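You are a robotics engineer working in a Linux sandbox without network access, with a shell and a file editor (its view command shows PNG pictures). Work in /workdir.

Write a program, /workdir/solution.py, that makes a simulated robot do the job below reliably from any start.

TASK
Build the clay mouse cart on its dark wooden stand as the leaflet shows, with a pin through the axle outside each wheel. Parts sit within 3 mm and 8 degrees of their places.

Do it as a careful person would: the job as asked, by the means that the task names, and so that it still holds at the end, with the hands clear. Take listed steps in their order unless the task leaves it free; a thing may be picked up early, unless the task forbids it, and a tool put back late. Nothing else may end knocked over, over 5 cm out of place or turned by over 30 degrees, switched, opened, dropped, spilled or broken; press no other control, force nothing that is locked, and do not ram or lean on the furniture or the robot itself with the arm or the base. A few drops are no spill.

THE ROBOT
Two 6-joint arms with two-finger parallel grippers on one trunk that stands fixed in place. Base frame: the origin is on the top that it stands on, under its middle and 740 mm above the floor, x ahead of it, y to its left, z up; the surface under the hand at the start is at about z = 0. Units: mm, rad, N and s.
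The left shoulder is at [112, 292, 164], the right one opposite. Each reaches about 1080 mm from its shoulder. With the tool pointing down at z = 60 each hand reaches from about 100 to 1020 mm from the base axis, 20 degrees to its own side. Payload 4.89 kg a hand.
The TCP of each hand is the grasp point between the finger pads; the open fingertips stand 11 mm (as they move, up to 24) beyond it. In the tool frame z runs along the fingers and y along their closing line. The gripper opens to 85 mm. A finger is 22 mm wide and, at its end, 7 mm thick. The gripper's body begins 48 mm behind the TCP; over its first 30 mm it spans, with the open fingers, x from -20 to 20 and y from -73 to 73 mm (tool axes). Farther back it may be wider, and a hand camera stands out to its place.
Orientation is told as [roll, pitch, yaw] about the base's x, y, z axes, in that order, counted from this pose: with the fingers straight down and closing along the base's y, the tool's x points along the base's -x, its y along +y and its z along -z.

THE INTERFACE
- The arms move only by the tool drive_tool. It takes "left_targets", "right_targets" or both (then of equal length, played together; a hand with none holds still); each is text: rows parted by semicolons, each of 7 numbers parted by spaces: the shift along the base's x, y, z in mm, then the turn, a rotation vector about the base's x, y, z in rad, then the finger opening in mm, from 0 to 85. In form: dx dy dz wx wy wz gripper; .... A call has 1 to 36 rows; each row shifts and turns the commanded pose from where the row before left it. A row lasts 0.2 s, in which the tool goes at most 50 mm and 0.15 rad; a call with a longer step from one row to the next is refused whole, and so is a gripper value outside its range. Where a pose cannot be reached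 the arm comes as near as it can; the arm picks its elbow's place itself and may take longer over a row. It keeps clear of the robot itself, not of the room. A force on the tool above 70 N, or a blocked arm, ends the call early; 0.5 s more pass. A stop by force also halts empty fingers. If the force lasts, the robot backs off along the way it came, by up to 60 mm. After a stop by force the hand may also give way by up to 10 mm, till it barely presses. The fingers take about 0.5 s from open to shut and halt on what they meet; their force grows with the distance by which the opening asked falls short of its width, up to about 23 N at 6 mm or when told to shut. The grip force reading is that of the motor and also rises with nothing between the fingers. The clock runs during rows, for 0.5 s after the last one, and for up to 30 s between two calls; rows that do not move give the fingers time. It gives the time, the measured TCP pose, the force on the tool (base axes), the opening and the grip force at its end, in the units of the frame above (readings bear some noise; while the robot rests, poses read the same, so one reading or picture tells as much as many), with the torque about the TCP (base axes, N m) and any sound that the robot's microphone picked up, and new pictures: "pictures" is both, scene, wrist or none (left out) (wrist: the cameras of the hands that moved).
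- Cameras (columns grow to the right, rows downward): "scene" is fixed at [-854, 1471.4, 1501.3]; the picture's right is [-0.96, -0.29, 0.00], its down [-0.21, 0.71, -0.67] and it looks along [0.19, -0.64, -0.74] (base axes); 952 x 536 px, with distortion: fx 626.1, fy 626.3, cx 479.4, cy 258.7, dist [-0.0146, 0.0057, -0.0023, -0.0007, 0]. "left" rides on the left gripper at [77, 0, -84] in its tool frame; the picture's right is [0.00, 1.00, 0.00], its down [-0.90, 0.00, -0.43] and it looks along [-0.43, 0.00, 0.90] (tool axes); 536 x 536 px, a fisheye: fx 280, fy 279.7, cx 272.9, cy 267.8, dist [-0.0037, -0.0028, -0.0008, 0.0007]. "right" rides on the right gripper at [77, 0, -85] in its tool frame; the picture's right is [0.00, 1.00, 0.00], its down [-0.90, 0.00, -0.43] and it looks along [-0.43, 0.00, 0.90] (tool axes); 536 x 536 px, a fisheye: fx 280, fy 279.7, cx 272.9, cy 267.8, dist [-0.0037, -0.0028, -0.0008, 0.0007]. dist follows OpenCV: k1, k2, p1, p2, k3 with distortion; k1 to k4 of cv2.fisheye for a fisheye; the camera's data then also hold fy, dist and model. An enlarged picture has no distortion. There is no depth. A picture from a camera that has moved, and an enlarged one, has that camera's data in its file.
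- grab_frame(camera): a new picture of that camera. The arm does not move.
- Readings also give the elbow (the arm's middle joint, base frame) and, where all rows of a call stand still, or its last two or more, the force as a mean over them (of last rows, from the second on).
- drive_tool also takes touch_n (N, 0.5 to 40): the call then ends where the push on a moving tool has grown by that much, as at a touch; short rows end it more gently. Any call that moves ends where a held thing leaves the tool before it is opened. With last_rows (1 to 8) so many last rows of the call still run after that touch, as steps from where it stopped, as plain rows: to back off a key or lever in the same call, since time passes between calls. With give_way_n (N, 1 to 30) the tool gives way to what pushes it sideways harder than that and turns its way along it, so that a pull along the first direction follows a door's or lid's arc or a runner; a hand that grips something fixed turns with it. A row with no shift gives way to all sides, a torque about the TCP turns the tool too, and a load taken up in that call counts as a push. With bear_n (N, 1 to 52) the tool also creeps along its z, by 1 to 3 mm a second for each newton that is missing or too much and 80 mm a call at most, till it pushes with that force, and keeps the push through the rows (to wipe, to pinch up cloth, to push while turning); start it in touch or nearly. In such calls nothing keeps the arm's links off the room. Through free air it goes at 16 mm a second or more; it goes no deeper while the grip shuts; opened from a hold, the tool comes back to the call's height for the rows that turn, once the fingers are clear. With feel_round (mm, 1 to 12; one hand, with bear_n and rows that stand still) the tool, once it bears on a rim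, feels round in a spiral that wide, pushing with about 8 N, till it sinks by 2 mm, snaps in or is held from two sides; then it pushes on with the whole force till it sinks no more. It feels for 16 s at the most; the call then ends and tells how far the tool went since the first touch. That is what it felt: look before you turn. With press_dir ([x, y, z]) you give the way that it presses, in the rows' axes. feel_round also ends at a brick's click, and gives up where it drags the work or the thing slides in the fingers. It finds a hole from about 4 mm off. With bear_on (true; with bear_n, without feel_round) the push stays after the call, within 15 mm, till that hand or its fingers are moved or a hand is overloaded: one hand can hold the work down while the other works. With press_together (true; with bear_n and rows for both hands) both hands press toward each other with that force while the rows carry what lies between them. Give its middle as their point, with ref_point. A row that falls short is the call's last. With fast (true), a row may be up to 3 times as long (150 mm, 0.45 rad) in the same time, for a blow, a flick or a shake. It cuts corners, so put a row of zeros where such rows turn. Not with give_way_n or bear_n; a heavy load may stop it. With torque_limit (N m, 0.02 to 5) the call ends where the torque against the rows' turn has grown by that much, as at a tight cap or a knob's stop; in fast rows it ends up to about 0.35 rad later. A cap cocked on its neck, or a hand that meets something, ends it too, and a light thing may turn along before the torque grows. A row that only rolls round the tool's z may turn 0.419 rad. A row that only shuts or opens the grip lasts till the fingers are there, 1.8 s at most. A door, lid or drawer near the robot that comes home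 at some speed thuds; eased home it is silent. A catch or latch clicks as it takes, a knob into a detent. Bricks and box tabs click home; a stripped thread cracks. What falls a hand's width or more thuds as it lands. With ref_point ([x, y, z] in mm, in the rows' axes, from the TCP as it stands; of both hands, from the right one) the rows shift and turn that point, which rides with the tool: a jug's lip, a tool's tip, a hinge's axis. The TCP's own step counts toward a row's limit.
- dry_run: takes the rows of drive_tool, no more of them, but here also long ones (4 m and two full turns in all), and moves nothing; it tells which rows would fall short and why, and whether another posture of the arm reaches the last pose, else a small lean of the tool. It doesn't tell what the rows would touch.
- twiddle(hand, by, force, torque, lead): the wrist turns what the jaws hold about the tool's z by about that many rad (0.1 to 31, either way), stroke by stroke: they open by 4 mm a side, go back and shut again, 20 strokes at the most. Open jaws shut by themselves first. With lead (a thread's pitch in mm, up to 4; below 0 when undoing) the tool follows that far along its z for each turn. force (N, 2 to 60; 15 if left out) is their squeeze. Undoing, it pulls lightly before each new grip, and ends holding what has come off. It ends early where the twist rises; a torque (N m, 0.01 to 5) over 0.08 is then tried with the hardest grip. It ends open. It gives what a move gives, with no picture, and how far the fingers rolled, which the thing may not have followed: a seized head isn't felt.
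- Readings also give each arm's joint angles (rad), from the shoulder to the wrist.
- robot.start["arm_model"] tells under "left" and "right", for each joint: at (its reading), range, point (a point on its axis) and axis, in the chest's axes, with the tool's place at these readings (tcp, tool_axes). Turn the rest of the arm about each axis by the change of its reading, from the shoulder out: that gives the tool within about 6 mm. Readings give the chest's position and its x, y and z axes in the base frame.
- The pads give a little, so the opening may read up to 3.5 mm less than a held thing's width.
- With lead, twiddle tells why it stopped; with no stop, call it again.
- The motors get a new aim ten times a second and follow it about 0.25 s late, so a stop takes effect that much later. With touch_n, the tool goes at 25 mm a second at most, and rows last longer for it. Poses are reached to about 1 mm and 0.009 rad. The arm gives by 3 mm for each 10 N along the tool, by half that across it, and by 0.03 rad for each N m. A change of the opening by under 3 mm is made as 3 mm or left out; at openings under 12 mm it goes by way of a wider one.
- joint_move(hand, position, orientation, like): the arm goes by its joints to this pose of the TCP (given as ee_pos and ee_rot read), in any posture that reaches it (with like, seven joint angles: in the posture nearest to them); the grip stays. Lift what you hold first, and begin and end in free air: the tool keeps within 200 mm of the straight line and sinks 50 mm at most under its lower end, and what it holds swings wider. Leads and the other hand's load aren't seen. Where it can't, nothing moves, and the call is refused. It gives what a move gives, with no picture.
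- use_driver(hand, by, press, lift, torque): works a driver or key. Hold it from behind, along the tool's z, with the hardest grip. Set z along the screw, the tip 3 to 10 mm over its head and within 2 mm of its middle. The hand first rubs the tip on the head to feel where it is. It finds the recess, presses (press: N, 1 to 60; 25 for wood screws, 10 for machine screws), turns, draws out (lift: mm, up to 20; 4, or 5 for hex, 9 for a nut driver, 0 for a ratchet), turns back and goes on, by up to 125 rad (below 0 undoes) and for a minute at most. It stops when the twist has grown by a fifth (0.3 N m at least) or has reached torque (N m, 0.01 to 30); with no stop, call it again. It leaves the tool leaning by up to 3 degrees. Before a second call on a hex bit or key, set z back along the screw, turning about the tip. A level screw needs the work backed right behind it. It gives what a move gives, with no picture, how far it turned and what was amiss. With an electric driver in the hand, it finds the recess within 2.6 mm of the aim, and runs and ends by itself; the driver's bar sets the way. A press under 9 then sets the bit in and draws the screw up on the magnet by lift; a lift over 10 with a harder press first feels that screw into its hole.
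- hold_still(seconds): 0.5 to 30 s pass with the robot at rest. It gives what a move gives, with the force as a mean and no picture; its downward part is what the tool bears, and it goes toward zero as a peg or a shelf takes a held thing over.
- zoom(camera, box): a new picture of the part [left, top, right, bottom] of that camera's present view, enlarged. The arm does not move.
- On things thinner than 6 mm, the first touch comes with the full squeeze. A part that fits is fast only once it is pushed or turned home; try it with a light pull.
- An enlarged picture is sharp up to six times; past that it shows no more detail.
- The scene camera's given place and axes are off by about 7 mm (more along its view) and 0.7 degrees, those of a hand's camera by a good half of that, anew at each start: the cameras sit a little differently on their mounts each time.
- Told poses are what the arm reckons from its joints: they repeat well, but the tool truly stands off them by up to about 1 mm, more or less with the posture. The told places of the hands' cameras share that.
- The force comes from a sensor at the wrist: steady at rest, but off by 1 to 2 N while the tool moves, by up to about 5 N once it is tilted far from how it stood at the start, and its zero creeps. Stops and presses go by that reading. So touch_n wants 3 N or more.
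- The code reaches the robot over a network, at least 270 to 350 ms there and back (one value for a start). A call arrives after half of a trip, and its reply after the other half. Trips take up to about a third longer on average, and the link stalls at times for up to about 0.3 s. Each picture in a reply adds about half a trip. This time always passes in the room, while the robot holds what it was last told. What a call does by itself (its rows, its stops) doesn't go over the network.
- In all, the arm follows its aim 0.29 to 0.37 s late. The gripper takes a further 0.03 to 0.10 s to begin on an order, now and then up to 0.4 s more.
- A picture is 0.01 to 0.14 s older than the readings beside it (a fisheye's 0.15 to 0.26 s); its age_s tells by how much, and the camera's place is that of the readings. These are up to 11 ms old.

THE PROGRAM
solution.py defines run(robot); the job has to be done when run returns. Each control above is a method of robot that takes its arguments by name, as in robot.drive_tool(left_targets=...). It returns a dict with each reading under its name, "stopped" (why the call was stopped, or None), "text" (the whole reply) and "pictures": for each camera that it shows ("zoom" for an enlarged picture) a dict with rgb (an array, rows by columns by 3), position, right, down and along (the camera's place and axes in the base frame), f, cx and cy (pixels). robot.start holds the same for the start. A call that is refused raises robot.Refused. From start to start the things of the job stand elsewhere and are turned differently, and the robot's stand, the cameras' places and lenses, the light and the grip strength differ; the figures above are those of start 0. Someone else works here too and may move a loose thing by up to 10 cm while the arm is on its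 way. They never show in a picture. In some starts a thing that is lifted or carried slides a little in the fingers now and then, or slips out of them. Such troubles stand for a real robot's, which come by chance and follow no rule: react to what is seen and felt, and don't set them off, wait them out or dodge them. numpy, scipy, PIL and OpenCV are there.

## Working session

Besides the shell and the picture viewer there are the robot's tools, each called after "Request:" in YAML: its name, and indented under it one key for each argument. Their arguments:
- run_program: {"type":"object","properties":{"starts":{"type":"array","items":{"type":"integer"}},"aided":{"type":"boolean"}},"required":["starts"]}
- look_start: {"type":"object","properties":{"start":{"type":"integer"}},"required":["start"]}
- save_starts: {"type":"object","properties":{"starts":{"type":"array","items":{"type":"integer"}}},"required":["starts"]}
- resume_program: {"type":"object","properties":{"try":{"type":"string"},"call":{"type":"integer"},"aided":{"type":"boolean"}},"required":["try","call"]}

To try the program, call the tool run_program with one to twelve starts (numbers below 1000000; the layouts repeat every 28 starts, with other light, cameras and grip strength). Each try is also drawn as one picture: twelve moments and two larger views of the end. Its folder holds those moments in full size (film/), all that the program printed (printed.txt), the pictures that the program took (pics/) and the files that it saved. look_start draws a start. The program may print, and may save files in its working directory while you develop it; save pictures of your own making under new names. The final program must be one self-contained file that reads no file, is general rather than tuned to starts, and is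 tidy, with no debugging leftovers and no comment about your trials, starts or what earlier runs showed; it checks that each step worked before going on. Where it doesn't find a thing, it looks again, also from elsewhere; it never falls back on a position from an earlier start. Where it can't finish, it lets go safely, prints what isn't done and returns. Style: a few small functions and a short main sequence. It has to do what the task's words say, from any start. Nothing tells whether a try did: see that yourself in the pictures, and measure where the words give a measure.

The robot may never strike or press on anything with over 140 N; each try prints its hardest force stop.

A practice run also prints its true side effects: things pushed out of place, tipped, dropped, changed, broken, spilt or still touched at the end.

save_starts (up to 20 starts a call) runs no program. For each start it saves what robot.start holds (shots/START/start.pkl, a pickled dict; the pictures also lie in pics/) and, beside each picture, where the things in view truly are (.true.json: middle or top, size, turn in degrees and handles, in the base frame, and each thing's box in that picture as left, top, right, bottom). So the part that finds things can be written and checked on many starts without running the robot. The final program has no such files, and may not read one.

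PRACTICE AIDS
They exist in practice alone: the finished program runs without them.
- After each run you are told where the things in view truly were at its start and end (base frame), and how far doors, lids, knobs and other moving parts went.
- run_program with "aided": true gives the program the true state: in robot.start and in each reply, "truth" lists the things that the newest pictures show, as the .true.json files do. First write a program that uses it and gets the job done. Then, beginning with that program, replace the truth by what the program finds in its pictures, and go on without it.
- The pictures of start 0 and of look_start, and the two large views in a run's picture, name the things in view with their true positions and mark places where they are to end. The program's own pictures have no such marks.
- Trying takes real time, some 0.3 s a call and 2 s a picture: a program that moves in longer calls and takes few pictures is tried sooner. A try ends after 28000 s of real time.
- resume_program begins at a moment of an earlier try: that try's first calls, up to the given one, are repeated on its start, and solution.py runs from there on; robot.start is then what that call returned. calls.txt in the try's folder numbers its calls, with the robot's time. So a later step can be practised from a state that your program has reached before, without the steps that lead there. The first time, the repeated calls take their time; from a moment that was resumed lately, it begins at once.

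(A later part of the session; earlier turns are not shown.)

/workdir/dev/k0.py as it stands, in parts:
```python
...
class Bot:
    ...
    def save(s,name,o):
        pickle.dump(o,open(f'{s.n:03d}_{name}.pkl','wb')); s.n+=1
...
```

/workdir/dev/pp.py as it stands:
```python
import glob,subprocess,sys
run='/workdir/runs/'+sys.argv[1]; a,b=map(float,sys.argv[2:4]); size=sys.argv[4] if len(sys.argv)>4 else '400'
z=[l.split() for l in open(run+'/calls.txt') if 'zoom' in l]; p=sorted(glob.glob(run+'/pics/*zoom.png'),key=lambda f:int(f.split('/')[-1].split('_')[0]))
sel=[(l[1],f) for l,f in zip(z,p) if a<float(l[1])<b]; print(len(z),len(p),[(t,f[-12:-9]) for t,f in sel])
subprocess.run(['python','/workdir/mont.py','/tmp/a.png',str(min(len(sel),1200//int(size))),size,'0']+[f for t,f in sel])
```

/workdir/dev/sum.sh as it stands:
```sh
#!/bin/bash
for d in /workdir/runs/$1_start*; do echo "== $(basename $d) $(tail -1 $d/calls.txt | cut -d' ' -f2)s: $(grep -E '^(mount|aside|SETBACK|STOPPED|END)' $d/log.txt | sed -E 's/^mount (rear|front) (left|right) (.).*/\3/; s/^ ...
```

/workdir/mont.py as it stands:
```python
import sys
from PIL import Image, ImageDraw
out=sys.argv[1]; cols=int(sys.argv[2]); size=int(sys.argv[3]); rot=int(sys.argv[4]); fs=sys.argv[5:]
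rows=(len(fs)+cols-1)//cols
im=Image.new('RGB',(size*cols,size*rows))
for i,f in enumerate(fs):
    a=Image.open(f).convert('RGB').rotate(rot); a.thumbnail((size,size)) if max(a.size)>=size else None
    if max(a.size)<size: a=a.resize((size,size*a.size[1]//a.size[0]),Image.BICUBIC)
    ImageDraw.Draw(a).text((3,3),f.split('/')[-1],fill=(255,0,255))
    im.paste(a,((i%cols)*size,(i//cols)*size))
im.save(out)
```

Request:
run_program:
  starts: [35,37,54,31,32,36,38,39,40,41,43,46]

```text
start 35: the program ran to its end; ended at 1150 s after 515 calls; force stops 0; side effects: none; picture: runs/012_start35/film.png
truly, at the start (base frame, mm): wooden cart stand middle [321.0, 155.0, 35.0], turned -91.0 degrees; cart body middle [280.0, 526.0, 48.0], turned -89.0 degrees; green wheel middle [359.0, 315.0, 41.0], turned -180.0 degrees; yellow pin middle [448.0, 365.0, 42.0], turned -90.0 degrees; green wheel middle [359.0, 5.0, 41.0], turned -180.0 degrees; yellow pin middle [448.0, 10.0, 42.0], turned -90.0 degrees; green wheel middle [254.0, 315.0, 41.0], turned -180.0 degrees; yellow pin middle [448.0, 310.0, 42.0], turned -90.0 degrees; green wheel middle [254.0, 5.0, 41.0], turned -180.0 degrees; yellow pin middle [448.0, -45.0, 42.0], turned -90.0 degrees; red throne middle [189.0, -105.0, 37.0], turned 125.0 degrees; orange parasol middle [338.0, -250.0, 46.0], turned -8.0 degrees; cart body board middle [338.0, 425.0, 16.0], turned -90.0 degrees; leaflet middle [615.0, 148.0, 133.0], turned -86.0 degrees; cloth middle [326.0, 752.0, 26.0], its own corners [[323.0, 753.0, 1.0], [283.0, 845.0, 10.0], [275.0, 702.0, 16.0], [271.0, 649.0, 1.0]], 20% lying open; parasol board middle [338.0, -65.0, 17.0], turned -90.0 degrees
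truly, at the end (base frame, mm): wooden cart stand middle [321.0, 155.0, 35.0], turned -91.0 degrees; cart body middle [308.0, 156.0, 80.0], turned -92.0 degrees; green wheel middle [369.0, 202.0, 52.0], turned -2.0 degrees; yellow pin middle [277.0, 222.0, 69.0], turned 58.0 degrees; green wheel middle [366.0, 105.0, 52.0], turned 178.0 degrees; yellow pin middle [367.0, 88.0, 69.0], turned 84.0 degrees; green wheel middle [277.0, 206.0, 52.0], turned -2.0 degrees; yellow pin middle [371.0, 219.0, 69.0], turned -42.0 degrees; green wheel middle [274.0, 106.0, 52.0], turned 178.0 degrees; yellow pin middle [274.0, 91.0, 69.0], turned 131.0 degrees; red throne middle [329.0, 155.0, 100.0], turned 178.0 degrees; orange parasol middle [418.0, -250.0, 24.0], turned 110.0 degrees; cloth middle [326.0, 752.0, 26.0], its own corners [[323.0, 753.0, 1.0], [283.0, 845.0, 10.0], [275.0, 702.0, 16.0], [271.0, 649.0, 1.0]], 20% lying open; leaflet middle [515.0, -594.0, 513.0], turned -180.0 degrees; parasol board middle [338.0, -65.0, 17.0], turned -90.0 degrees; cart body board middle [338.0, 425.0, 16.0], turned -90.0 degrees
Not done: parasol. Last setback: there is no way for the left hand.

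start 37: the program ran to its end; ended at 1105 s after 461 calls; force stops 0; side effects: none; picture: runs/012_start37/film.png
truly, at the start (base frame, mm): wooden cart stand middle [317.0, 159.0, 35.0], turned -81.0 degrees; cart body middle [297.0, 437.0, 48.0], turned -5.0 degrees; green wheel middle [359.0, 315.0, 41.0], turned 180.0 degrees; yellow pin middle [448.0, 365.0, 42.0], turned -90.0 degrees; green wheel middle [360.0, 4.0, 41.0], turned 180.0 degrees; yellow pin middle [448.0, 8.0, 42.0], turned -90.0 degrees; green wheel middle [254.0, 315.0, 41.0], turned 180.0 degrees; yellow pin middle [448.0, 310.0, 42.0], turned -90.0 degrees; green wheel middle [255.0, 4.0, 41.0], turned 180.0 degrees; yellow pin middle [448.0, -47.0, 42.0], turned -90.0 degrees; red throne middle [295.0, -125.0, 38.0], turned -110.0 degrees; orange parasol middle [454.0, -79.0, 28.0], turned -92.0 degrees; leaflet middle [599.0, 119.0, 133.0], turned -91.0 degrees; cart body board middle [338.0, 425.0, 16.0], turned -90.0 degrees; parasol board middle [338.0, -66.0, 17.0], turned -90.0 degrees; cloth middle [326.0, 752.0, 26.0], its own corners [[323.0, 753.0, 1.0], [283.0, 845.0, 10.0], [275.0, 702.0, 16.0], [271.0, 649.0, 1.0]], 20% lying open
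truly, at the end (base frame, mm): wooden cart stand middle [317.0, 159.0, 35.0], turned -81.0 degrees; cart body middle [304.0, 156.0, 80.0], turned -80.0 degrees; green wheel middle [353.0, 215.0, 52.0], turned 10.0 degrees; yellow pin middle [261.0, 215.0, 69.0], turned 124.0 degrees; green wheel middle [370.0, 118.0, 52.0], turned -170.0 degrees; yellow pin middle [374.0, 102.0, 69.0], turned -18.0 degrees; green wheel middle [263.0, 200.0, 52.0], turned -170.0 degrees; yellow pin middle [352.0, 231.0, 69.0], turned -43.0 degrees; green wheel middle [280.0, 102.0, 52.0], turned -170.0 degrees; yellow pin middle [281.0, 86.0, 69.0], turned 42.0 degrees; red throne middle [324.0, 160.0, 100.0], turned -80.0 degrees; orange parasol middle [454.0, -79.0, 28.0], turned -92.0 degrees; cloth middle [326.0, 752.0, 26.0], its own corners [[323.0, 753.0, 1.0], [283.0, 845.0, 10.0], [275.0, 702.0, 16.0], [271.0, 649.0, 1.0]], 20% lying open; leaflet middle [515.0, -594.0, 513.0], turned -180.0 degrees; parasol board middle [338.0, -66.0, 17.0], turned -90.0 degrees; cart body board middle [338.0, 425.0, 16.0], turned -90.0 degrees
Not done: parasol. Last setback: there is no way to take the parasol.

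start 54: the program ran to its end; ended at 1711 s after 803 calls; force stops 0; side effects: none; picture: runs/012_start54/film.png
truly, at the start (base frame, mm): wooden cart stand middle [333.0, 149.0, 35.0], turned -87.0 degrees; cart body middle [227.0, 462.0, 48.0], turned 25.0 degrees; green wheel middle [341.0, 313.0, 41.0], turned 177.0 degrees; yellow pin middle [433.0, 357.0, 42.0], turned -93.0 degrees; green wheel middle [362.0, 2.0, 41.0], turned 178.0 degrees; yellow pin middle [451.0, 4.0, 42.0], turned -92.0 degrees; green wheel middle [236.0, 319.0, 41.0], turned 177.0 degrees; yellow pin middle [429.0, 302.0, 42.0], turned -93.0 degrees; green wheel middle [257.0, 6.0, 41.0], turned 178.0 degrees; yellow pin middle [449.0, -51.0, 42.0], turned -92.0 degrees; red throne middle [275.0, -109.0, 38.0], turned -124.0 degrees; orange parasol middle [303.0, -52.0, 58.0], turned 30.0 degrees; cart body board middle [327.0, 424.0, 16.0], turned -93.0 degrees; leaflet middle [619.0, 206.0, 133.0], turned -93.0 degrees; parasol board middle [338.0, -67.0, 17.0], turned -92.0 degrees; cloth middle [326.0, 752.0, 26.0], its own corners [[323.0, 753.0, 1.0], [283.0, 845.0, 10.0], [275.0, 702.0, 16.0], [271.0, 649.0, 1.0]], 20% lying open
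truly, at the end (base frame, mm): wooden cart stand middle [332.0, 153.0, 35.0], turned -86.0 degrees; cart body middle [318.0, 152.0, 80.0], turned -85.0 degrees; green wheel middle [374.0, 205.0, 52.0], turned 5.0 degrees; yellow pin middle [282.0, 215.0, 69.0], turned 114.0 degrees; green wheel middle [381.0, 108.0, 52.0], turned 5.0 degrees; yellow pin middle [384.0, 91.0, 69.0], turned -28.0 degrees; green wheel middle [282.0, 200.0, 52.0], turned 5.0 degrees; yellow pin middle [374.0, 222.0, 69.0], turned 109.0 degrees; green wheel middle [290.0, 99.0, 52.0], turned -175.0 degrees; yellow pin middle [292.0, 84.0, 69.0], turned -13.0 degrees; red throne middle [339.0, 154.0, 100.0], turned -85.0 degrees; orange parasol middle [392.0, 159.0, 137.0], turned -142.0 degrees; cloth middle [326.0, 752.0, 26.0], its own corners [[323.0, 753.0, 1.0], [283.0, 845.0, 10.0], [275.0, 702.0, 16.0], [271.0, 649.0, 1.0]], 20% lying open; leaflet middle [515.0, -594.0, 513.0], turned -180.0 degrees; parasol board middle [338.0, -67.0, 17.0], turned -92.0 degrees; cart body board middle [327.0, 424.0, 16.0], turned -93.0 degrees

start 31: the program ran to its end; ended at 1036 s after 443 calls; force stops 0; side effects: none; picture: runs/012_start31/film.png
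truly, at the start (base frame, mm): wooden cart stand middle [368.0, 108.0, 35.0], turned -83.0 degrees; cart body middle [355.0, 442.0, 48.0], turned -172.0 degrees; green wheel middle [396.0, 258.0, 41.0], turned -180.0 degrees; yellow pin middle [485.0, 308.0, 42.0], turned -90.0 degrees; green wheel middle [412.0, -48.0, 41.0], turned 176.0 degrees; yellow pin middle [500.0, -49.0, 42.0], turned -94.0 degrees; green wheel middle [291.0, 258.0, 41.0], turned -180.0 degrees; yellow pin middle [485.0, 253.0, 42.0], turned -90.0 degrees; green wheel middle [307.0, -42.0, 41.0], turned 176.0 degrees; yellow pin middle [497.0, -104.0, 42.0], turned -94.0 degrees; red throne middle [515.0, -182.0, 38.0], turned -37.0 degrees; orange parasol middle [305.0, -301.0, 46.0], turned 179.0 degrees; leaflet middle [662.0, 150.0, 133.0], turned -87.0 degrees; cart body board middle [375.0, 368.0, 16.0], turned -90.0 degrees; parasol board middle [386.0, -117.0, 17.0], turned -94.0 degrees; cloth middle [376.0, 702.0, 26.0], its own corners [[372.0, 703.0, 1.0], [332.0, 795.0, 10.0], [325.0, 653.0, 16.0], [320.0, 599.0, 1.0]], 20% lying open
truly, at the end (base frame, mm): wooden cart stand middle [368.0, 108.0, 35.0], turned -84.0 degrees; cart body middle [354.0, 107.0, 80.0], turned -85.0 degrees; green wheel middle [409.0, 162.0, 52.0], turned 5.0 degrees; yellow pin middle [317.0, 169.0, 69.0], turned 102.0 degrees; green wheel middle [418.0, 63.0, 52.0], turned 6.0 degrees; yellow pin middle [421.0, 47.0, 69.0], turned -43.0 degrees; green wheel middle [317.0, 154.0, 52.0], turned -175.0 degrees; yellow pin middle [409.0, 178.0, 69.0], turned -55.0 degrees; green wheel middle [326.0, 53.0, 52.0], turned -175.0 degrees; yellow pin middle [329.0, 39.0, 69.0], turned 110.0 degrees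; red throne middle [376.0, 108.0, 100.0], turned -85.0 degrees; orange parasol middle [427.0, 116.0, 137.0], turned -145.0 degrees; cloth middle [376.0, 702.0, 26.0], its own corners [[372.0, 703.0, 1.0], [332.0, 795.0, 10.0], [325.0, 653.0, 16.0], [320.0, 599.0, 1.0]], 20% lying open; parasol board middle [386.0, -117.0, 17.0], turned -94.0 degrees; cart body board middle [375.0, 368.0, 16.0], turned -90.0 degrees; leaflet middle [565.0, -643.0, 513.0], turned -180.0 degrees

start 32: the program ran to its end; ended at 959 s after 451 calls; force stops 0; side effects: none; picture: runs/012_start32/film.png
truly, at the start (base frame, mm): wooden cart stand middle [295.0, 160.0, 35.0], turned -90.0 degrees; cart body middle [441.0, 500.0, 48.0], turned -108.0 degrees; green wheel middle [349.0, 311.0, 41.0], turned 176.0 degrees; yellow pin middle [441.0, 354.0, 42.0], turned -94.0 degrees; green wheel middle [359.0, 5.0, 41.0], turned -180.0 degrees; yellow pin middle [448.0, 10.0, 42.0], turned -90.0 degrees; green wheel middle [244.0, 318.0, 41.0], turned 176.0 degrees; yellow pin middle [437.0, 300.0, 42.0], turned -94.0 degrees; green wheel middle [254.0, 5.0, 41.0], turned -180.0 degrees; yellow pin middle [448.0, -45.0, 42.0], turned -90.0 degrees; red throne middle [217.0, -93.0, 38.0], turned 32.0 degrees; orange parasol middle [516.0, -98.0, 46.0], turned -26.0 degrees; leaflet middle [621.0, 150.0, 133.0], turned -94.0 degrees; parasol board middle [338.0, -65.0, 17.0], turned -90.0 degrees; cart body board middle [336.0, 422.0, 16.0], turned -94.0 degrees; cloth middle [326.0, 752.0, 26.0], its own corners [[323.0, 753.0, 1.0], [283.0, 845.0, 10.0], [275.0, 702.0, 16.0], [271.0, 649.0, 1.0]], 20% lying open
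truly, at the end (base frame, mm): wooden cart stand middle [295.0, 159.0, 35.0], turned -91.0 degrees; cart body middle [282.0, 160.0, 80.0], turned -91.0 degrees; green wheel middle [342.0, 207.0, 52.0], turned -1.0 degrees; yellow pin middle [251.0, 226.0, 69.0], turned -49.0 degrees; green wheel middle [340.0, 110.0, 52.0], turned -1.0 degrees; yellow pin middle [340.0, 93.0, 69.0], turned 87.0 degrees; green wheel middle [250.0, 210.0, 52.0], turned -1.0 degrees; yellow pin middle [344.0, 224.0, 69.0], turned -122.0 degrees; green wheel middle [248.0, 111.0, 52.0], turned -1.0 degrees; yellow pin middle [246.0, 95.0, 69.0], turned -63.0 degrees; red throne middle [303.0, 160.0, 100.0], turned -91.0 degrees; orange parasol middle [352.0, 160.0, 137.0], turned 68.0 degrees; cloth middle [326.0, 752.0, 26.0], its own corners [[323.0, 753.0, 1.0], [283.0, 845.0, 10.0], [275.0, 702.0, 16.0], [271.0, 649.0, 1.0]], 20% lying open; leaflet middle [515.0, -594.0, 513.0], turned -180.0 degrees; parasol board middle [338.0, -65.0, 17.0], turned -90.0 degrees; cart body board middle [336.0, 422.0, 16.0], turned -94.0 degrees

start 36: the program ran to its end; ended at 1065 s after 484 calls; force stops 0; side effects: none; picture: runs/012_start36/film.png
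truly, at the start (base frame, mm): wooden cart stand middle [331.0, 182.0, 35.0], turned -90.0 degrees; cart body middle [242.0, 480.0, 48.0], turned -89.0 degrees; green wheel middle [338.0, 320.0, 41.0], turned -179.0 degrees; yellow pin middle [426.0, 371.0, 42.0], turned -89.0 degrees; green wheel middle [359.0, 5.0, 41.0], turned -180.0 degrees; yellow pin middle [448.0, 10.0, 42.0], turned -90.0 degrees; green wheel middle [233.0, 319.0, 41.0], turned -179.0 degrees; yellow pin middle [426.0, 316.0, 42.0], turned -89.0 degrees; green wheel middle [254.0, 5.0, 41.0], turned -180.0 degrees; yellow pin middle [448.0, -45.0, 42.0], turned -90.0 degrees; red throne middle [448.0, -107.0, 38.0], turned 3.0 degrees; orange parasol middle [446.0, -199.0, 46.0], turned -30.0 degrees; cloth middle [326.0, 752.0, 26.0], its own corners [[323.0, 753.0, 1.0], [283.0, 845.0, 10.0], [275.0, 702.0, 16.0], [271.0, 649.0, 1.0]], 20% lying open; parasol board middle [338.0, -65.0, 17.0], turned -90.0 degrees; steel finger bowl middle [638.0, 820.0, 20.0], turned 90.0 degrees; cart body board middle [315.0, 430.0, 16.0], turned -89.0 degrees
truly, at the end (base frame, mm): wooden cart stand middle [331.0, 183.0, 35.0], turned -90.0 degrees; cart body middle [317.0, 183.0, 80.0], turned -91.0 degrees; green wheel middle [378.0, 233.0, 52.0], turned -1.0 degrees; yellow pin middle [286.0, 250.0, 69.0], turned -52.0 degrees; green wheel middle [375.0, 133.0, 52.0], turned 178.0 degrees; yellow pin middle [375.0, 116.0, 69.0], turned 149.0 degrees; green wheel middle [286.0, 235.0, 52.0], turned -1.0 degrees; yellow pin middle [379.0, 247.0, 69.0], turned 85.0 degrees; green wheel middle [283.0, 133.0, 52.0], turned -1.0 degrees; yellow pin middle [282.0, 118.0, 69.0], turned -76.0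 degrees; red throne middle [339.0, 183.0, 100.0], turned -91.0 degrees; orange parasol middle [388.0, 183.0, 137.0], turned 113.0 degrees; cloth middle [326.0, 752.0, 26.0], its own corners [[323.0, 753.0, 1.0], [283.0, 845.0, 10.0], [275.0, 702.0, 16.0], [271.0, 649.0, 1.0]], 20% lying open; leaflet middle [515.0, -594.0, 513.0], turned -180.0 degrees; parasol board middle [338.0, -65.0, 17.0], turned -90.0 degrees; cart body board middle [315.0, 430.0, 16.0], turned -89.0 degrees

start 38: the program ran to its end; ended at 1106 s after 490 calls; force stops 0; side effects: none; picture: runs/012_start38/film.png
truly, at the start (base frame, mm): wooden cart stand middle [358.0, 165.0, 35.0], turned 94.0 degrees; cart body middle [254.0, 515.0, 48.0], turned -95.0 degrees; green wheel middle [354.0, 324.0, 41.0], turned -177.0 degrees; yellow pin middle [441.0, 377.0, 42.0], turned -88.0 degrees; green wheel middle [359.0, 5.0, 41.0], turned -180.0 degrees; yellow pin middle [448.0, 10.0, 42.0], turned -90.0 degrees; green wheel middle [249.0, 319.0, 41.0], turned -177.0 degrees; yellow pin middle [443.0, 322.0, 42.0], turned -88.0 degrees; green wheel middle [254.0, 5.0, 41.0], turned -180.0 degrees; yellow pin middle [448.0, -45.0, 42.0], turned -90.0 degrees; red throne middle [206.0, -171.0, 38.0], turned -19.0 degrees; orange parasol middle [637.0, -158.0, 46.0], turned 19.0 degrees; leaflet middle [621.0, 229.0, 133.0], turned -88.0 degrees; cloth middle [326.0, 752.0, 26.0], its own corners [[322.0, 753.0, 1.0], [282.0, 845.0, 10.0], [275.0, 703.0, 16.0], [270.0, 649.0, 1.0]], 20% lying open; cart body board middle [328.0, 432.0, 16.0], turned -88.0 degrees; parasol board middle [338.0, -65.0, 17.0], turned -90.0 degrees
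truly, at the end (base frame, mm): wooden cart stand middle [358.0, 165.0, 35.0], turned 94.0 degrees; cart body middle [344.0, 164.0, 80.0], turned -84.0 degrees; green wheel middle [399.0, 218.0, 52.0], turned 6.0 degrees; yellow pin middle [307.0, 226.0, 69.0], turned 111.0 degrees; green wheel middle [408.0, 120.0, 52.0], turned -174.0 degrees; yellow pin middle [409.0, 104.0, 69.0], turned -66.0 degrees; green wheel middle [307.0, 211.0, 52.0], turned 6.0 degrees; yellow pin middle [398.0, 235.0, 69.0], turned 123.0 degrees; green wheel middle [317.0, 110.0, 52.0], turned 6.0 degrees; yellow pin middle [320.0, 95.0, 69.0], turned -58.0 degrees; red throne middle [366.0, 166.0, 100.0], turned -84.0 degrees; orange parasol middle [418.0, 170.0, 137.0], turned -81.0 degrees; cloth middle [326.0, 752.0, 26.0], its own corners [[322.0, 753.0, 1.0], [282.0, 845.0, 10.0], [275.0, 703.0, 16.0], [270.0, 649.0, 1.0]], 20% lying open; leaflet middle [515.0, -594.0, 513.0], turned -180.0 degrees; cart body board middle [328.0, 432.0, 16.0], turned -88.0 degrees; parasol board middle [338.0, -65.0, 17.0], turned -90.0 degrees

start 39: the program ran to its end; ended at 1040 s after 483 calls; force stops 0; side effects: none; picture: runs/012_start39/film.png
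truly, at the start (base frame, mm): wooden cart stand middle [345.0, 113.0, 35.0], turned 82.0 degrees; cart body middle [401.0, 444.0, 48.0], turned 76.0 degrees; green wheel middle [409.0, 265.0, 41.0], turned -180.0 degrees; yellow pin middle [498.0, 315.0, 42.0], turned -90.0 degrees; green wheel middle [409.0, -45.0, 41.0], turned -180.0 degrees; yellow pin middle [498.0, -40.0, 42.0], turned -90.0 degrees; green wheel middle [304.0, 265.0, 41.0], turned -180.0 degrees; yellow pin middle [498.0, 260.0, 42.0], turned -90.0 degrees; green wheel middle [304.0, -45.0, 41.0], turned -180.0 degrees; yellow pin middle [498.0, -95.0, 42.0], turned -90.0 degrees; red throne middle [351.0, -103.0, 38.0], turned 125.0 degrees; orange parasol middle [631.0, -336.0, 46.0], turned -37.0 degrees; leaflet middle [662.0, 118.0, 133.0], turned -94.0 degrees; cart body board middle [388.0, 375.0, 16.0], turned -90.0 degrees; parasol board middle [388.0, -115.0, 17.0], turned -90.0 degrees; cloth middle [376.0, 702.0, 26.0], its own corners [[373.0, 703.0, 1.0], [333.0, 795.0, 10.0], [325.0, 652.0, 16.0], [321.0, 599.0, 1.0]], 20% lying open
truly, at the end (base frame, mm): wooden cart stand middle [345.0, 113.0, 35.0], turned 82.0 degrees; cart body middle [331.0, 115.0, 80.0], turned -98.0 degrees; green wheel middle [397.0, 157.0, 52.0], turned -8.0 degrees; yellow pin middle [306.0, 184.0, 69.0], turned 89.0 degrees; green wheel middle [383.0, 58.0, 52.0], turned 172.0 degrees; yellow pin middle [380.0, 42.0, 69.0], turned -67.0 degrees; green wheel middle [305.0, 168.0, 52.0], turned -8.0 degrees; yellow pin middle [397.0, 172.0, 69.0], turned 65.0 degrees; green wheel middle [292.0, 71.0, 52.0], turned 172.0 degrees; yellow pin middle [288.0, 55.0, 69.0], turned 123.0 degrees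; red throne middle [352.0, 111.0, 100.0], turned -97.0 degrees; orange parasol middle [401.0, 103.0, 137.0], turned 34.0 degrees; cloth middle [376.0, 702.0, 26.0], its own corners [[373.0, 703.0, 1.0], [333.0, 795.0, 10.0], [325.0, 652.0, 16.0], [321.0, 599.0, 1.0]], 20% lying open; parasol board middle [388.0, -115.0, 17.0], turned -90.0 degrees; cart body board middle [388.0, 375.0, 16.0], turned -90.0 degrees; leaflet middle [565.0, -644.0, 513.0], turned -180.0 degrees

start 40: the program ran to its end; ended at 1326 s after 557 calls; force stops 0; side effects: none; picture: runs/012_start40/film.png
truly, at the start (base frame, mm): wooden cart stand middle [374.0, 103.0, 35.0], turned -92.0 degrees; cart body middle [297.0, 382.0, 48.0], turned -126.0 degrees; green wheel middle [411.0, 248.0, 41.0], turned 179.0 degrees; yellow pin middle [500.0, 296.0, 42.0], turned -91.0 degrees; green wheel middle [409.0, -45.0, 41.0], turned -180.0 degrees; yellow pin middle [498.0, -40.0, 42.0], turned -90.0 degrees; green wheel middle [306.0, 250.0, 41.0], turned 179.0 degrees; yellow pin middle [499.0, 241.0, 42.0], turned -91.0 degrees; green wheel middle [304.0, -45.0, 41.0], turned -180.0 degrees; yellow pin middle [498.0, -95.0, 42.0], turned -90.0 degrees; red throne middle [274.0, -115.0, 38.0], turned 175.0 degrees; orange parasol middle [586.0, -406.0, 46.0], turned -160.0 degrees; leaflet middle [670.0, 72.0, 133.0], turned -92.0 degrees; parasol board middle [388.0, -115.0, 17.0], turned -90.0 degrees; cart body board middle [391.0, 358.0, 16.0], turned -91.0 degrees; cloth middle [376.0, 702.0, 26.0], its own corners [[373.0, 703.0, 1.0], [333.0, 795.0, 10.0], [325.0, 652.0, 16.0], [321.0, 599.0, 1.0]], 20% lying open
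truly, at the end (base frame, mm): wooden cart stand middle [374.0, 103.0, 35.0], turned -92.0 degrees; cart body middle [361.0, 104.0, 80.0], turned -92.0 degrees; green wheel middle [422.0, 150.0, 52.0], turned 178.0 degrees; yellow pin middle [332.0, 170.0, 69.0], turned 144.0 degrees; green wheel middle [418.0, 52.0, 52.0], turned 178.0 degrees; yellow pin middle [416.0, 36.0, 69.0], turned 117.0 degrees; green wheel middle [330.0, 154.0, 52.0], turned -2.0 degrees; yellow pin middle [424.0, 167.0, 69.0], turned -74.0 degrees; green wheel middle [326.0, 55.0, 52.0], turned 178.0 degrees; yellow pin middle [325.0, 39.0, 69.0], turned 11.0 degrees; red throne middle [382.0, 103.0, 100.0], turned -92.0 degrees; orange parasol middle [437.0, 100.0, 137.0], turned 165.0 degrees; cloth middle [376.0, 702.0, 26.0], its own corners [[373.0, 703.0, 1.0], [333.0, 795.0, 10.0], [325.0, 652.0, 16.0], [321.0, 599.0, 1.0]], 20% lying open; parasol board middle [388.0, -115.0, 17.0], turned -90.0 degrees; cart body board middle [391.0, 358.0, 16.0], turned -91.0 degrees; leaflet middle [565.0, -644.0, 513.0], turned -180.0 degrees

start 41: the program ran to its end; ended at 992 s after 464 calls; force stops 0; side effects: none; picture: runs/012_start41/film.png
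truly, at the start (base frame, mm): wooden cart stand middle [301.0, 167.0, 35.0], turned -93.0 degrees; cart body middle [310.0, 505.0, 48.0], turned 122.0 degrees; green wheel middle [360.0, 319.0, 41.0], turned -179.0 degrees; yellow pin middle [449.0, 370.0, 42.0], turned -89.0 degrees; green wheel middle [359.0, 5.0, 41.0], turned -180.0 degrees; yellow pin middle [448.0, 10.0, 42.0], turned -90.0 degrees; green wheel middle [255.0, 318.0, 41.0], turned -179.0 degrees; yellow pin middle [449.0, 315.0, 42.0], turned -89.0 degrees; green wheel middle [254.0, 5.0, 41.0], turned -180.0 degrees; yellow pin middle [448.0, -45.0, 42.0], turned -90.0 degrees; red throne middle [203.0, -96.0, 38.0], turned 165.0 degrees; orange parasol middle [505.0, -73.0, 45.0], turned 136.0 degrees; leaflet middle [614.0, 137.0, 133.0], turned -95.0 degrees; parasol board middle [338.0, -65.0, 17.0], turned -90.0 degrees; cloth middle [326.0, 752.0, 26.0], its own corners [[323.0, 753.0, 1.0], [283.0, 845.0, 10.0], [275.0, 702.0, 16.0], [271.0, 649.0, 1.0]], 20% lying open; cart body board middle [338.0, 429.0, 16.0], turned -89.0 degrees
truly, at the end (base frame, mm): wooden cart stand middle [301.0, 167.0, 35.0], turned -93.0 degrees; cart body middle [287.0, 167.0, 80.0], turned -94.0 degrees; green wheel middle [349.0, 212.0, 52.0], turned -4.0 degrees; yellow pin middle [260.0, 235.0, 69.0], turned -53.0 degrees; green wheel middle [343.0, 116.0, 52.0], turned 176.0 degrees; yellow pin middle [343.0, 98.0, 69.0], turned 142.0 degrees; green wheel middle [258.0, 219.0, 52.0], turned -4.0 degrees; yellow pin middle [352.0, 229.0, 69.0], turned 98.0 degrees; green wheel middle [251.0, 120.0, 52.0], turned 176.0 degrees; yellow pin middle [251.0, 104.0, 69.0], turned 23.0 degrees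; red throne middle [308.0, 166.0, 100.0], turned -93.0 degrees; orange parasol middle [358.0, 162.0, 137.0], turned -50.0 degrees; cloth middle [326.0, 752.0, 26.0], its own corners [[323.0, 753.0, 1.0], [283.0, 845.0, 10.0], [275.0, 702.0, 16.0], [271.0, 649.0, 1.0]], 20% lying open; leaflet middle [515.0, -594.0, 513.0], turned -180.0 degrees; parasol board middle [338.0, -65.0, 17.0], turned -90.0 degrees; cart body board middle [338.0, 429.0, 16.0], turned -89.0 degrees

start 43: the program ran to its end; ended at 911 s after 436 calls; force stops 0; side effects: none; picture: runs/012_start43/film.png
truly, at the start (base frame, mm): wooden cart stand middle [290.0, 152.0, 35.0], turned -84.0 degrees; cart body middle [391.0, 495.0, 48.0], turned 7.0 degrees; green wheel middle [312.0, 320.0, 41.0], turned -175.0 degrees; yellow pin middle [396.0, 378.0, 42.0], turned -85.0 degrees; green wheel middle [309.0, 5.0, 41.0], turned -180.0 degrees; yellow pin middle [398.0, 10.0, 42.0], turned -90.0 degrees; green wheel middle [208.0, 312.0, 41.0], turned -175.0 degrees; yellow pin middle [401.0, 323.0, 42.0], turned -85.0 degrees; green wheel middle [204.0, 5.0, 41.0], turned -180.0 degrees; yellow pin middle [398.0, -45.0, 42.0], turned -86.0 degrees; red throne middle [161.0, -93.0, 38.0], turned 18.0 degrees; orange parasol middle [427.0, -91.0, 29.0], turned -46.0 degrees; leaflet middle [556.0, 147.0, 133.0], turned -92.0 degrees; cloth middle [276.0, 752.0, 26.0], its own corners [[273.0, 753.0, 1.0], [233.0, 845.0, 10.0], [225.0, 702.0, 16.0], [221.0, 649.0, 1.0]], 20% lying open; parasol board middle [288.0, -65.0, 17.0], turned -90.0 degrees; cart body board middle [282.0, 428.0, 16.0], turned -85.0 degrees
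truly, at the end (base frame, mm): wooden cart stand middle [290.0, 152.0, 35.0], turned -84.0 degrees; cart body middle [276.0, 151.0, 80.0], turned -82.0 degrees; green wheel middle [328.0, 208.0, 52.0], turned 8.0 degrees; yellow pin middle [237.0, 211.0, 69.0], turned -37.0 degrees; green wheel middle [342.0, 111.0, 52.0], turned -172.0 degrees; yellow pin middle [343.0, 93.0, 69.0], turned 47.0 degrees; green wheel middle [237.0, 196.0, 52.0], turned -174.0 degrees; yellow pin middle [328.0, 224.0, 69.0], turned -52.0 degrees; green wheel middle [251.0, 97.0, 52.0], turned 8.0 degrees; yellow pin middle [254.0, 81.0, 69.0], turned 64.0 degrees; red throne middle [297.0, 154.0, 100.0], turned -83.0 degrees; orange parasol middle [349.0, 161.0, 137.0], turned 169.0 degrees; cloth middle [276.0, 752.0, 26.0], its own corners [[273.0, 753.0, 1.0], [233.0, 845.0, 10.0], [225.0, 702.0, 16.0], [221.0, 649.0, 1.0]], 20% lying open; leaflet middle [465.0, -594.0, 513.0], turned -180.0 degrees; parasol board middle [288.0, -65.0, 17.0], turned -90.0 degrees; cart body board middle [282.0, 428.0, 16.0], turned -85.0 degrees

start 46: the program ran to its end; ended at 1025 s after 477 calls; force stops 0; side effects: none; picture: runs/012_start46/film.png
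truly, at the start (base frame, mm): wooden cart stand middle [318.0, 167.0, 35.0], turned -83.0 degrees; cart body middle [338.0, 483.0, 48.0], turned -170.0 degrees; green wheel middle [359.0, 315.0, 41.0], turned -180.0 degrees; yellow pin middle [448.0, 365.0, 42.0], turned -90.0 degrees; green wheel middle [360.0, 8.0, 42.0], turned 4.0 degrees; yellow pin middle [451.0, 18.0, 42.0], turned -87.0 degrees; green wheel middle [254.0, 315.0, 41.0], turned -180.0 degrees; yellow pin middle [448.0, 310.0, 42.0], turned -90.0 degrees; green wheel middle [258.0, 2.0, 41.0], turned -177.0 degrees; yellow pin middle [454.0, -37.0, 42.0], turned -87.0 degrees; red throne middle [313.0, -95.0, 38.0], turned 173.0 degrees; orange parasol middle [353.0, -57.0, 56.0], turned 146.0 degrees; cart body board middle [338.0, 425.0, 16.0], turned -90.0 degrees; parasol board middle [345.0, -63.0, 17.0], turned -87.0 degrees; cloth middle [326.0, 752.0, 26.0], its own corners [[323.0, 753.0, 1.0], [283.0, 845.0, 10.0], [275.0, 702.0, 16.0], [271.0, 649.0, 1.0]], 20% lying open; leaflet middle [630.0, 212.0, 133.0], turned -89.0 degrees
truly, at the end (base frame, mm): wooden cart stand middle [317.0, 168.0, 35.0], turned -83.0 degrees; cart body middle [304.0, 167.0, 80.0], turned -83.0 degrees; green wheel middle [357.0, 223.0, 52.0], turned 7.0 degrees; yellow pin middle [265.0, 228.0, 69.0], turned -48.0 degrees; green wheel middle [369.0, 124.0, 52.0], turned 7.0 degrees; yellow pin middle [370.0, 108.0, 69.0], turned 113.0 degrees; green wheel middle [266.0, 213.0, 52.0], turned -173.0 degrees; yellow pin middle [357.0, 239.0, 69.0], turned 48.0 degrees; green wheel middle [277.0, 114.0, 52.0], turned 7.0 degrees; yellow pin middle [278.0, 98.0, 69.0], turned 151.0 degrees; red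 throne middle [325.0, 169.0, 100.0], turned -84.0 degrees; orange parasol middle [377.0, 176.0, 137.0], turned 38.0 degrees; cloth middle [326.0, 752.0, 26.0], its own corners [[323.0, 753.0, 1.0], [283.0, 845.0, 10.0], [275.0, 702.0, 16.0], [271.0, 649.0, 1.0]], 20% lying open; leaflet middle [515.0, -594.0, 513.0], turned -180.0 degrees; parasol board middle [345.0, -63.0, 17.0], turned -87.0 degrees; cart body board middle [338.0, 425.0, 16.0], turned -90.0 degrees
```

```bash
cd /workdir; dev/sum.sh 012 420; ls runs/012_start35/film
```

```text
== 012_start31 1035.7s: body w w w w p p p p thro para [the body has moved] para END [] 
== 012_start32 958.6s: body w w w w p p p p thro para [the body has moved] para END [] 
== 012_start35 1150.2s: body w w w w p p p p [the fingers did not close on the throne] [the fingers did not close on the throne] [the fingers did not close on the throne] [the fingers did not close on the throne] thro ASIDET para [there is no way for the left hand] [there is no way for the left hand] [there is no way for the left hand] [there is no way for the left hand] [there is no way for the left hand] [there is no way for the left hand
== 012_start36 1064.5s: body w w w w p p p p thro ASIDET para END [] 
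== 012_start37 1104.6s: body w w w w p p p p thro [there is no way to take the parasol] [there is no way to take the parasol] [there is no way to take the parasol] [there is no way to take the parasol] [there is no way to take the parasol] [there is no way to take the parasol] [there is no way to take the parasol] [there is no way to take the parasol] [there is no way to take the parasol] [there is no way to take the parasol] END ['parasol'
== 012_start38 1106.3s: body w w w w p p p p thro para STOPPED stopped in row 6 (left hand): the held thing left the tool; the commanded pose is now the measured one 869.2 [the left hand did not get through] ASIDET para END [] 
== 012_start39 1039.9s: body w w w w p p p p thro ASIDET para END [] 
== 012_start40 1325.5s: body w w w w p p p p thro ASIDET para para [the body has moved] para [the body has moved] para [the body has moved] ASIDET para END [] 
== 012_start41 992.3s: body w w w w p p p p thro para END [] 
== 012_start43 910.9s: body w w w w p p p p thro para END [] 
== 012_start46 1024.6s: body w w w w p p p p thro [the body has moved] thro [the body has moved] thro para END [] 
== 012_start54 1710.8s: body w [the body has moved] w w w w p p p p ASIDET thro STOPPED stopped in row 7 (left hand): the held thing left the tool; the commanded pose is now the measured one 1019.1 [the parasol did not come along] para [the parasol would not go on] para [the parasol would not go on] para [the parasol would not go on] ASIDET para [the parasol would not go on] para [the body has moved] para END [] 
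00_0s.png
01_44s.png
02_97s.png
03_132s.png
04_188s.png
05_265s.png
06_373s.png
07_522s.png
08_721s.png
09_847s.png
10_1005s.png
11_1150s.png
```

View /workdir/runs/012_start35/film.png

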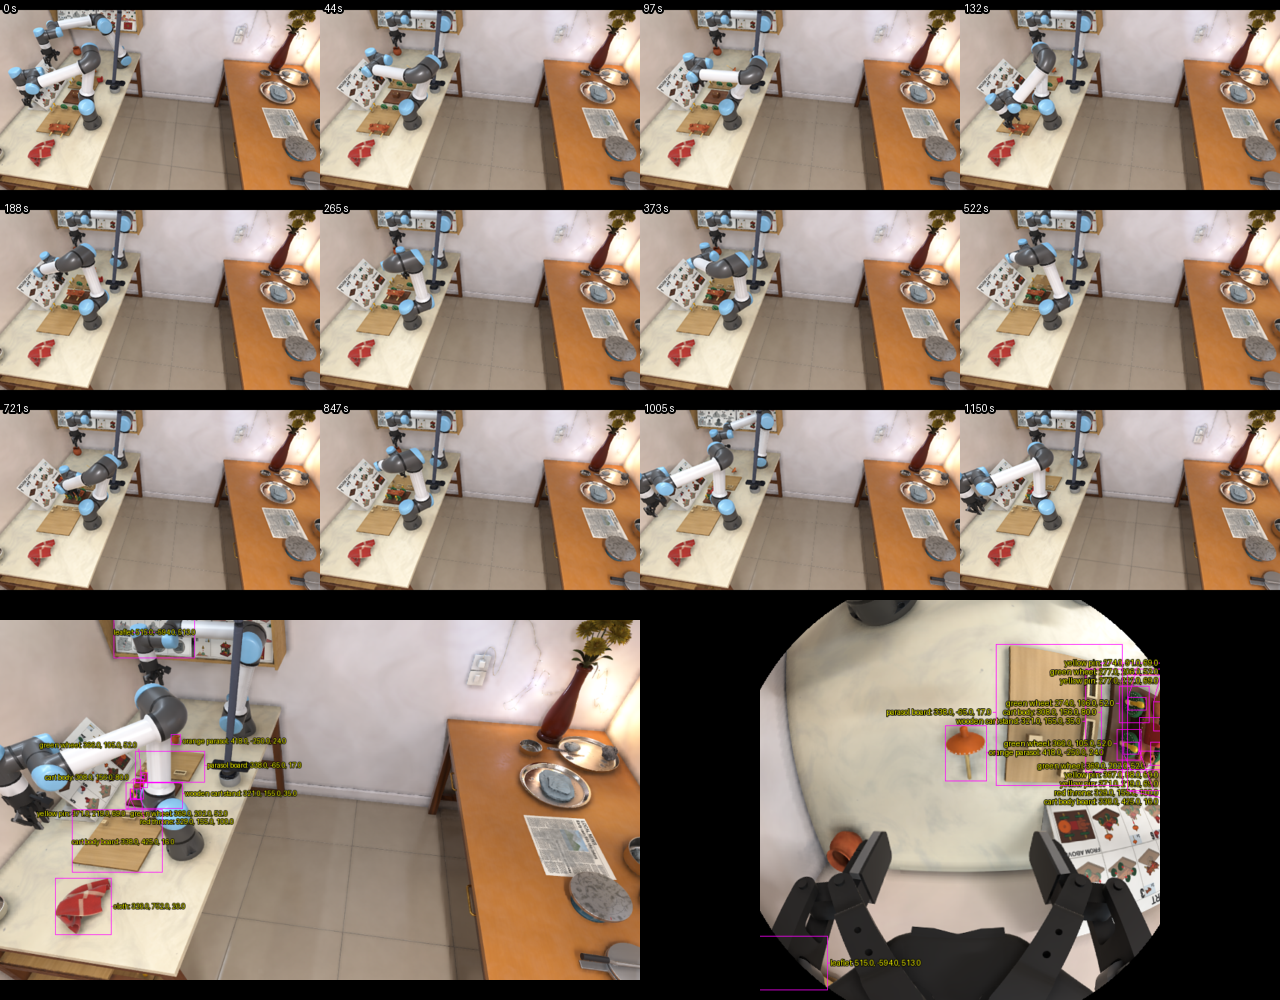

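```bash
cd /workdir; grep -nE 'throne|width|SETBACK|parasol|load' runs/012_start35/log.txt | awk -F: '$1>300' | awk '!/seen/ || $NF>0.6' | cut -c1-135 | sed -n '/pick throne/,$p' | head -64; T=$(grep -m1 '^mount throne' runs/012_start35/log.txt | awk '{print $NF}'); echo $T
```

```text
399:pick throne left [ 194.  -115.6   70.8  -15.2    4.9   33.7] 8 28 750.4
400:  track throne [ 196.4 -106.5   12.4  -14.4   15.2  124.9] by [-1.34 -0.82  0.26] 0.72
401:  track throne [ 198.2 -105.2   10.8  -14.9   14.7  124.3] by [ 1.81  1.39 -1.6 ] 0.7
402:  width 0.0 [0.1 0.7 0.1]
403:SETBACK the fingers did not close on the throne [0, ('None', 28.7), ('None', 766.3)]
404:  track throne [ 198.  -104.9   11.1  -17.8   13.7  124.5] by [-0.22  0.2   0.33] 0.72
405:plan throne [ 198.  -104.9   11.1  -17.8   13.7  124.5] 7 30 5.0
406:pick throne left [ 192.7 -117.7   69.1   13.7   -2.2 -146. ] 8 28 781.1
407:  track throne [ 197.6 -105.7   10.9  -17.    14.6  125.2] by [-0.42 -0.76 -0.2 ] 0.75
408:  track throne [ 197.7 -106.3   10.9  -16.3   15.8  126.1] by [ 0.11 -0.57 -0.  ] 0.65
409:  width 0.0 [0.2 0.7 0.1]
410:SETBACK the fingers did not close on the throne [1, ('None', 28.7), ('None', 798.9)]
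411:  track throne [ 197.6 -105.4   11.5  -15.2   13.9  125.1] by [-0.15  0.91  0.52] 0.72
412:plan throne [ 197.6 -105.4   11.5  -15.2   13.9  125.1] 7 30 6.5
413:pick throne left [ 200.1 -112.9   67.9  -16.    28.8   27.3] 8 28 816.4
414:  track throne [ 197.4 -105.5   11.   -14.8   14.9  124.5] by [-0.13 -0.15 -0.44] 0.72
415:  track throne [ 197.4 -105.7   10.7  -15.1   15.5  123.9] by [-0.06 -0.17 -0.34] 0.72
416:  width 0.0 [-0.2  0.  -1.4]
417:SETBACK the fingers did not close on the throne [2, ('None', 28.7), ('None', 831.9)]
418:  track throne [ 198.  -105.4   11.8  -16.8   14.6  124.6] by [0.6  0.34 1.08] 0.66
419:plan throne [ 198.  -105.4   11.8  -16.8   14.6  124.6] 7 30 6.5
420:pick throne left [ 198.8 -113.3   68.2   16.4  -27.2 -153.1] 8 28 847.0
421:  track throne [ 197.5 -105.5   11.7  -16.6   14.9  125.2] by [-0.42 -0.1  -0.02] 0.54
422:  track throne [ 198.  -106.2   11.5  -17.7   14.6  127.2] by [ 0.5  -0.75 -0.24] 0.49
423:  width 0.0 [ 0.1  0.3 -1. ]
424:SETBACK the fingers did not close on the throne [3, ('None', 28.7), ('None', 865.3)]
425:  track throne [ 197.8 -105.7   11.9  -15.5   14.7  124.8] by [-0.18  0.51  0.41] 0.65
426:plan throne [ 197.8 -105.7   11.9  -15.5   14.7  124.8] 7 30 8.0
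427:pick throne left [ 194.5 -113.1   38.9  -15.1   -4.6  130.1] 50 70 883.4
428:  track throne [ 198.  -105.1   11.7  -15.9   13.8  125.2] by [ 0.12  0.6  -0.21] 0.46
429:  track throne [ 198.1 -104.9   11.7  -16.1   13.5  125.2] by [ 0.08  0.22 -0.02] 0.45
430:  width 49.9 [0.6 0.6 0.7]
431:  load [-0.2 -0.2  0.1  0.3 -0.6 -0.2] 0.45 49.9
432:  load [-10.6  -0.6  18.3   1.2 -15.1   0.1] 0.58 49.9
433:mount throne [339.3 154.5  99.2   0.5 -18.8 178.4] 70 5.3 907.0
434:  load [-0.  -0.2  0.   0.3 -0.3 -0.2] 0.68 49.9
435:  load [-2.3  1.2  2.2  1.9  6.3 -3.8] 0.37 49.9
438:  load [ 0.  -0.1 -0.   0.2  0.4 -0.3] 0.49 49.9
439:  load [ 1.7  1.   9.8 -2.  34.9 -2.6] 0.54 49.9
442:  load [-0.1 -0.1  0.1  0.1 -0.6 -0.4] 0.5 49.9
443:  load [-1.2  0.4  2.8  0.1  3.5 -0.4] 0.6 49.9
446:  load [ 0.  -0.1  0.   0.2  0.1 -0.3] 0.48 49.9
447:  load [ 1.3  0.6  9.  -1.5 32.  -1.9] 0.54 49.9
450:  load [-0.2 -0.1  0.1  0.  -0.8 -0.1] 0.49 49.9
451:  load [ 1.4  0.9 10.6 -1.7 35.5 -2.2] 0.57 49.9
454:  load [-0.  -0.1 -0.   0.2  0.2 -0.2] 0.5 49.9
455:  load [ 0.5  0.4  8.8 -1.6 29.1 -2. ] 0.55 49.9
458:  load [ 0.  -0.1  0.1  0.1 -0.2 -0.3] 0.49 49.9
459:  load [-0.4  0.6  6.8 -0.8 20.8 -1.2] 0.51 49.9
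462:  load [-0.8  0.1 -0.   0.  -0.2  0. ] 0.5 49.9
463:  load [ -1.9   0.1  12.4   0.9 -21.3   0.5] 0.59 49.9
476:  track throne [329.6 154.8  73.6   0.6   4.4 177.9] by [ 1.67 -0.16 -0.43] 0.68
477:  track parasol [ 381.6 -245.4   88.4  169.7   43.9   -8.8] by [-0.66 -0.32 -0.67] 0.9
478:plan parasol [ 381.6 -245.4   88.4  169.7   43.9   -8.8] 22 26 inf
479:  aside parasol 22 True
480:pick parasol right [ 337.4 -239.3   62.3  -35.1  -37.2   -2.3] 8 28 972.6
481:  track parasol [ 382.9 -246.3   88.6  169.2   44.    -9.4] by [ 1.23 -0.92  0.14] 0.9
482:  track parasol [ 382.8 -246.5   88.6  169.2   44.1   -9.5] by [-0.08 -0.17  0.05] 0.9
483:  width 7.8 [-1.   1.5 -1.3]
484:  load [ 0.3  0.3  0.2  0.   0.5 -0.1] 0.89 7.8
485:  load [ 0.2  0.3  0.4  0.   0.6 -0.2] 0.88 7.8
487:  load [ 0.3  0.3  0.2  0.1  0.5 -0.2] 0.88 7.8
488:  load [ 0.2  0.3  0.5  0.   0.6 -0.2] 0.88 7.8
489:  track parasol [ 475.  -240.1    1.1  -48.9   57.9  131.3] by [ 8.03 -0.63 -2.13] 0.85
907.0
```

```bash
cd /workdir; grep -n 'seen throne' runs/012_start35/log.txt; python dev/pp.py 012_start35 733 766 300; cp /tmp/a.png /tmp/b.png;  python dev/pp.py 012_start35 940 962 300; python - <<'E'
from PIL import Image
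a,b=Image.open('/tmp/b.png'),Image.open('/tmp/a.png'); c=Image.new('RGB',(1200,a.size[1]+b.size[1])); c.paste(a,(0,0)); c.paste(b,(0,a.size[1])); c.save('/tmp/a.png')
E
```

```text
49:seen throne [ 188.4 -105.9   34.3] 22 0.78
50:seen throne [ 188.3 -105.9   34.3] 22 0.78
51:seen throne [ 188.4 -105.8   34.3] 22 0.77
52:seen throne [ 188.4 -105.8   34.3] 22 0.76
53:seen throne [ 191.3 -103.5   40.1] 16 0.65
201 201 [('735.2', '407'), ('742.4', '409'), ('746.5', '411'), ('750.7', '413'), ('759.9', '418'), ('763.4', '420')]
201 201 [('951.6', '512'), ('954.2', '514'), ('957.0', '516')]
```

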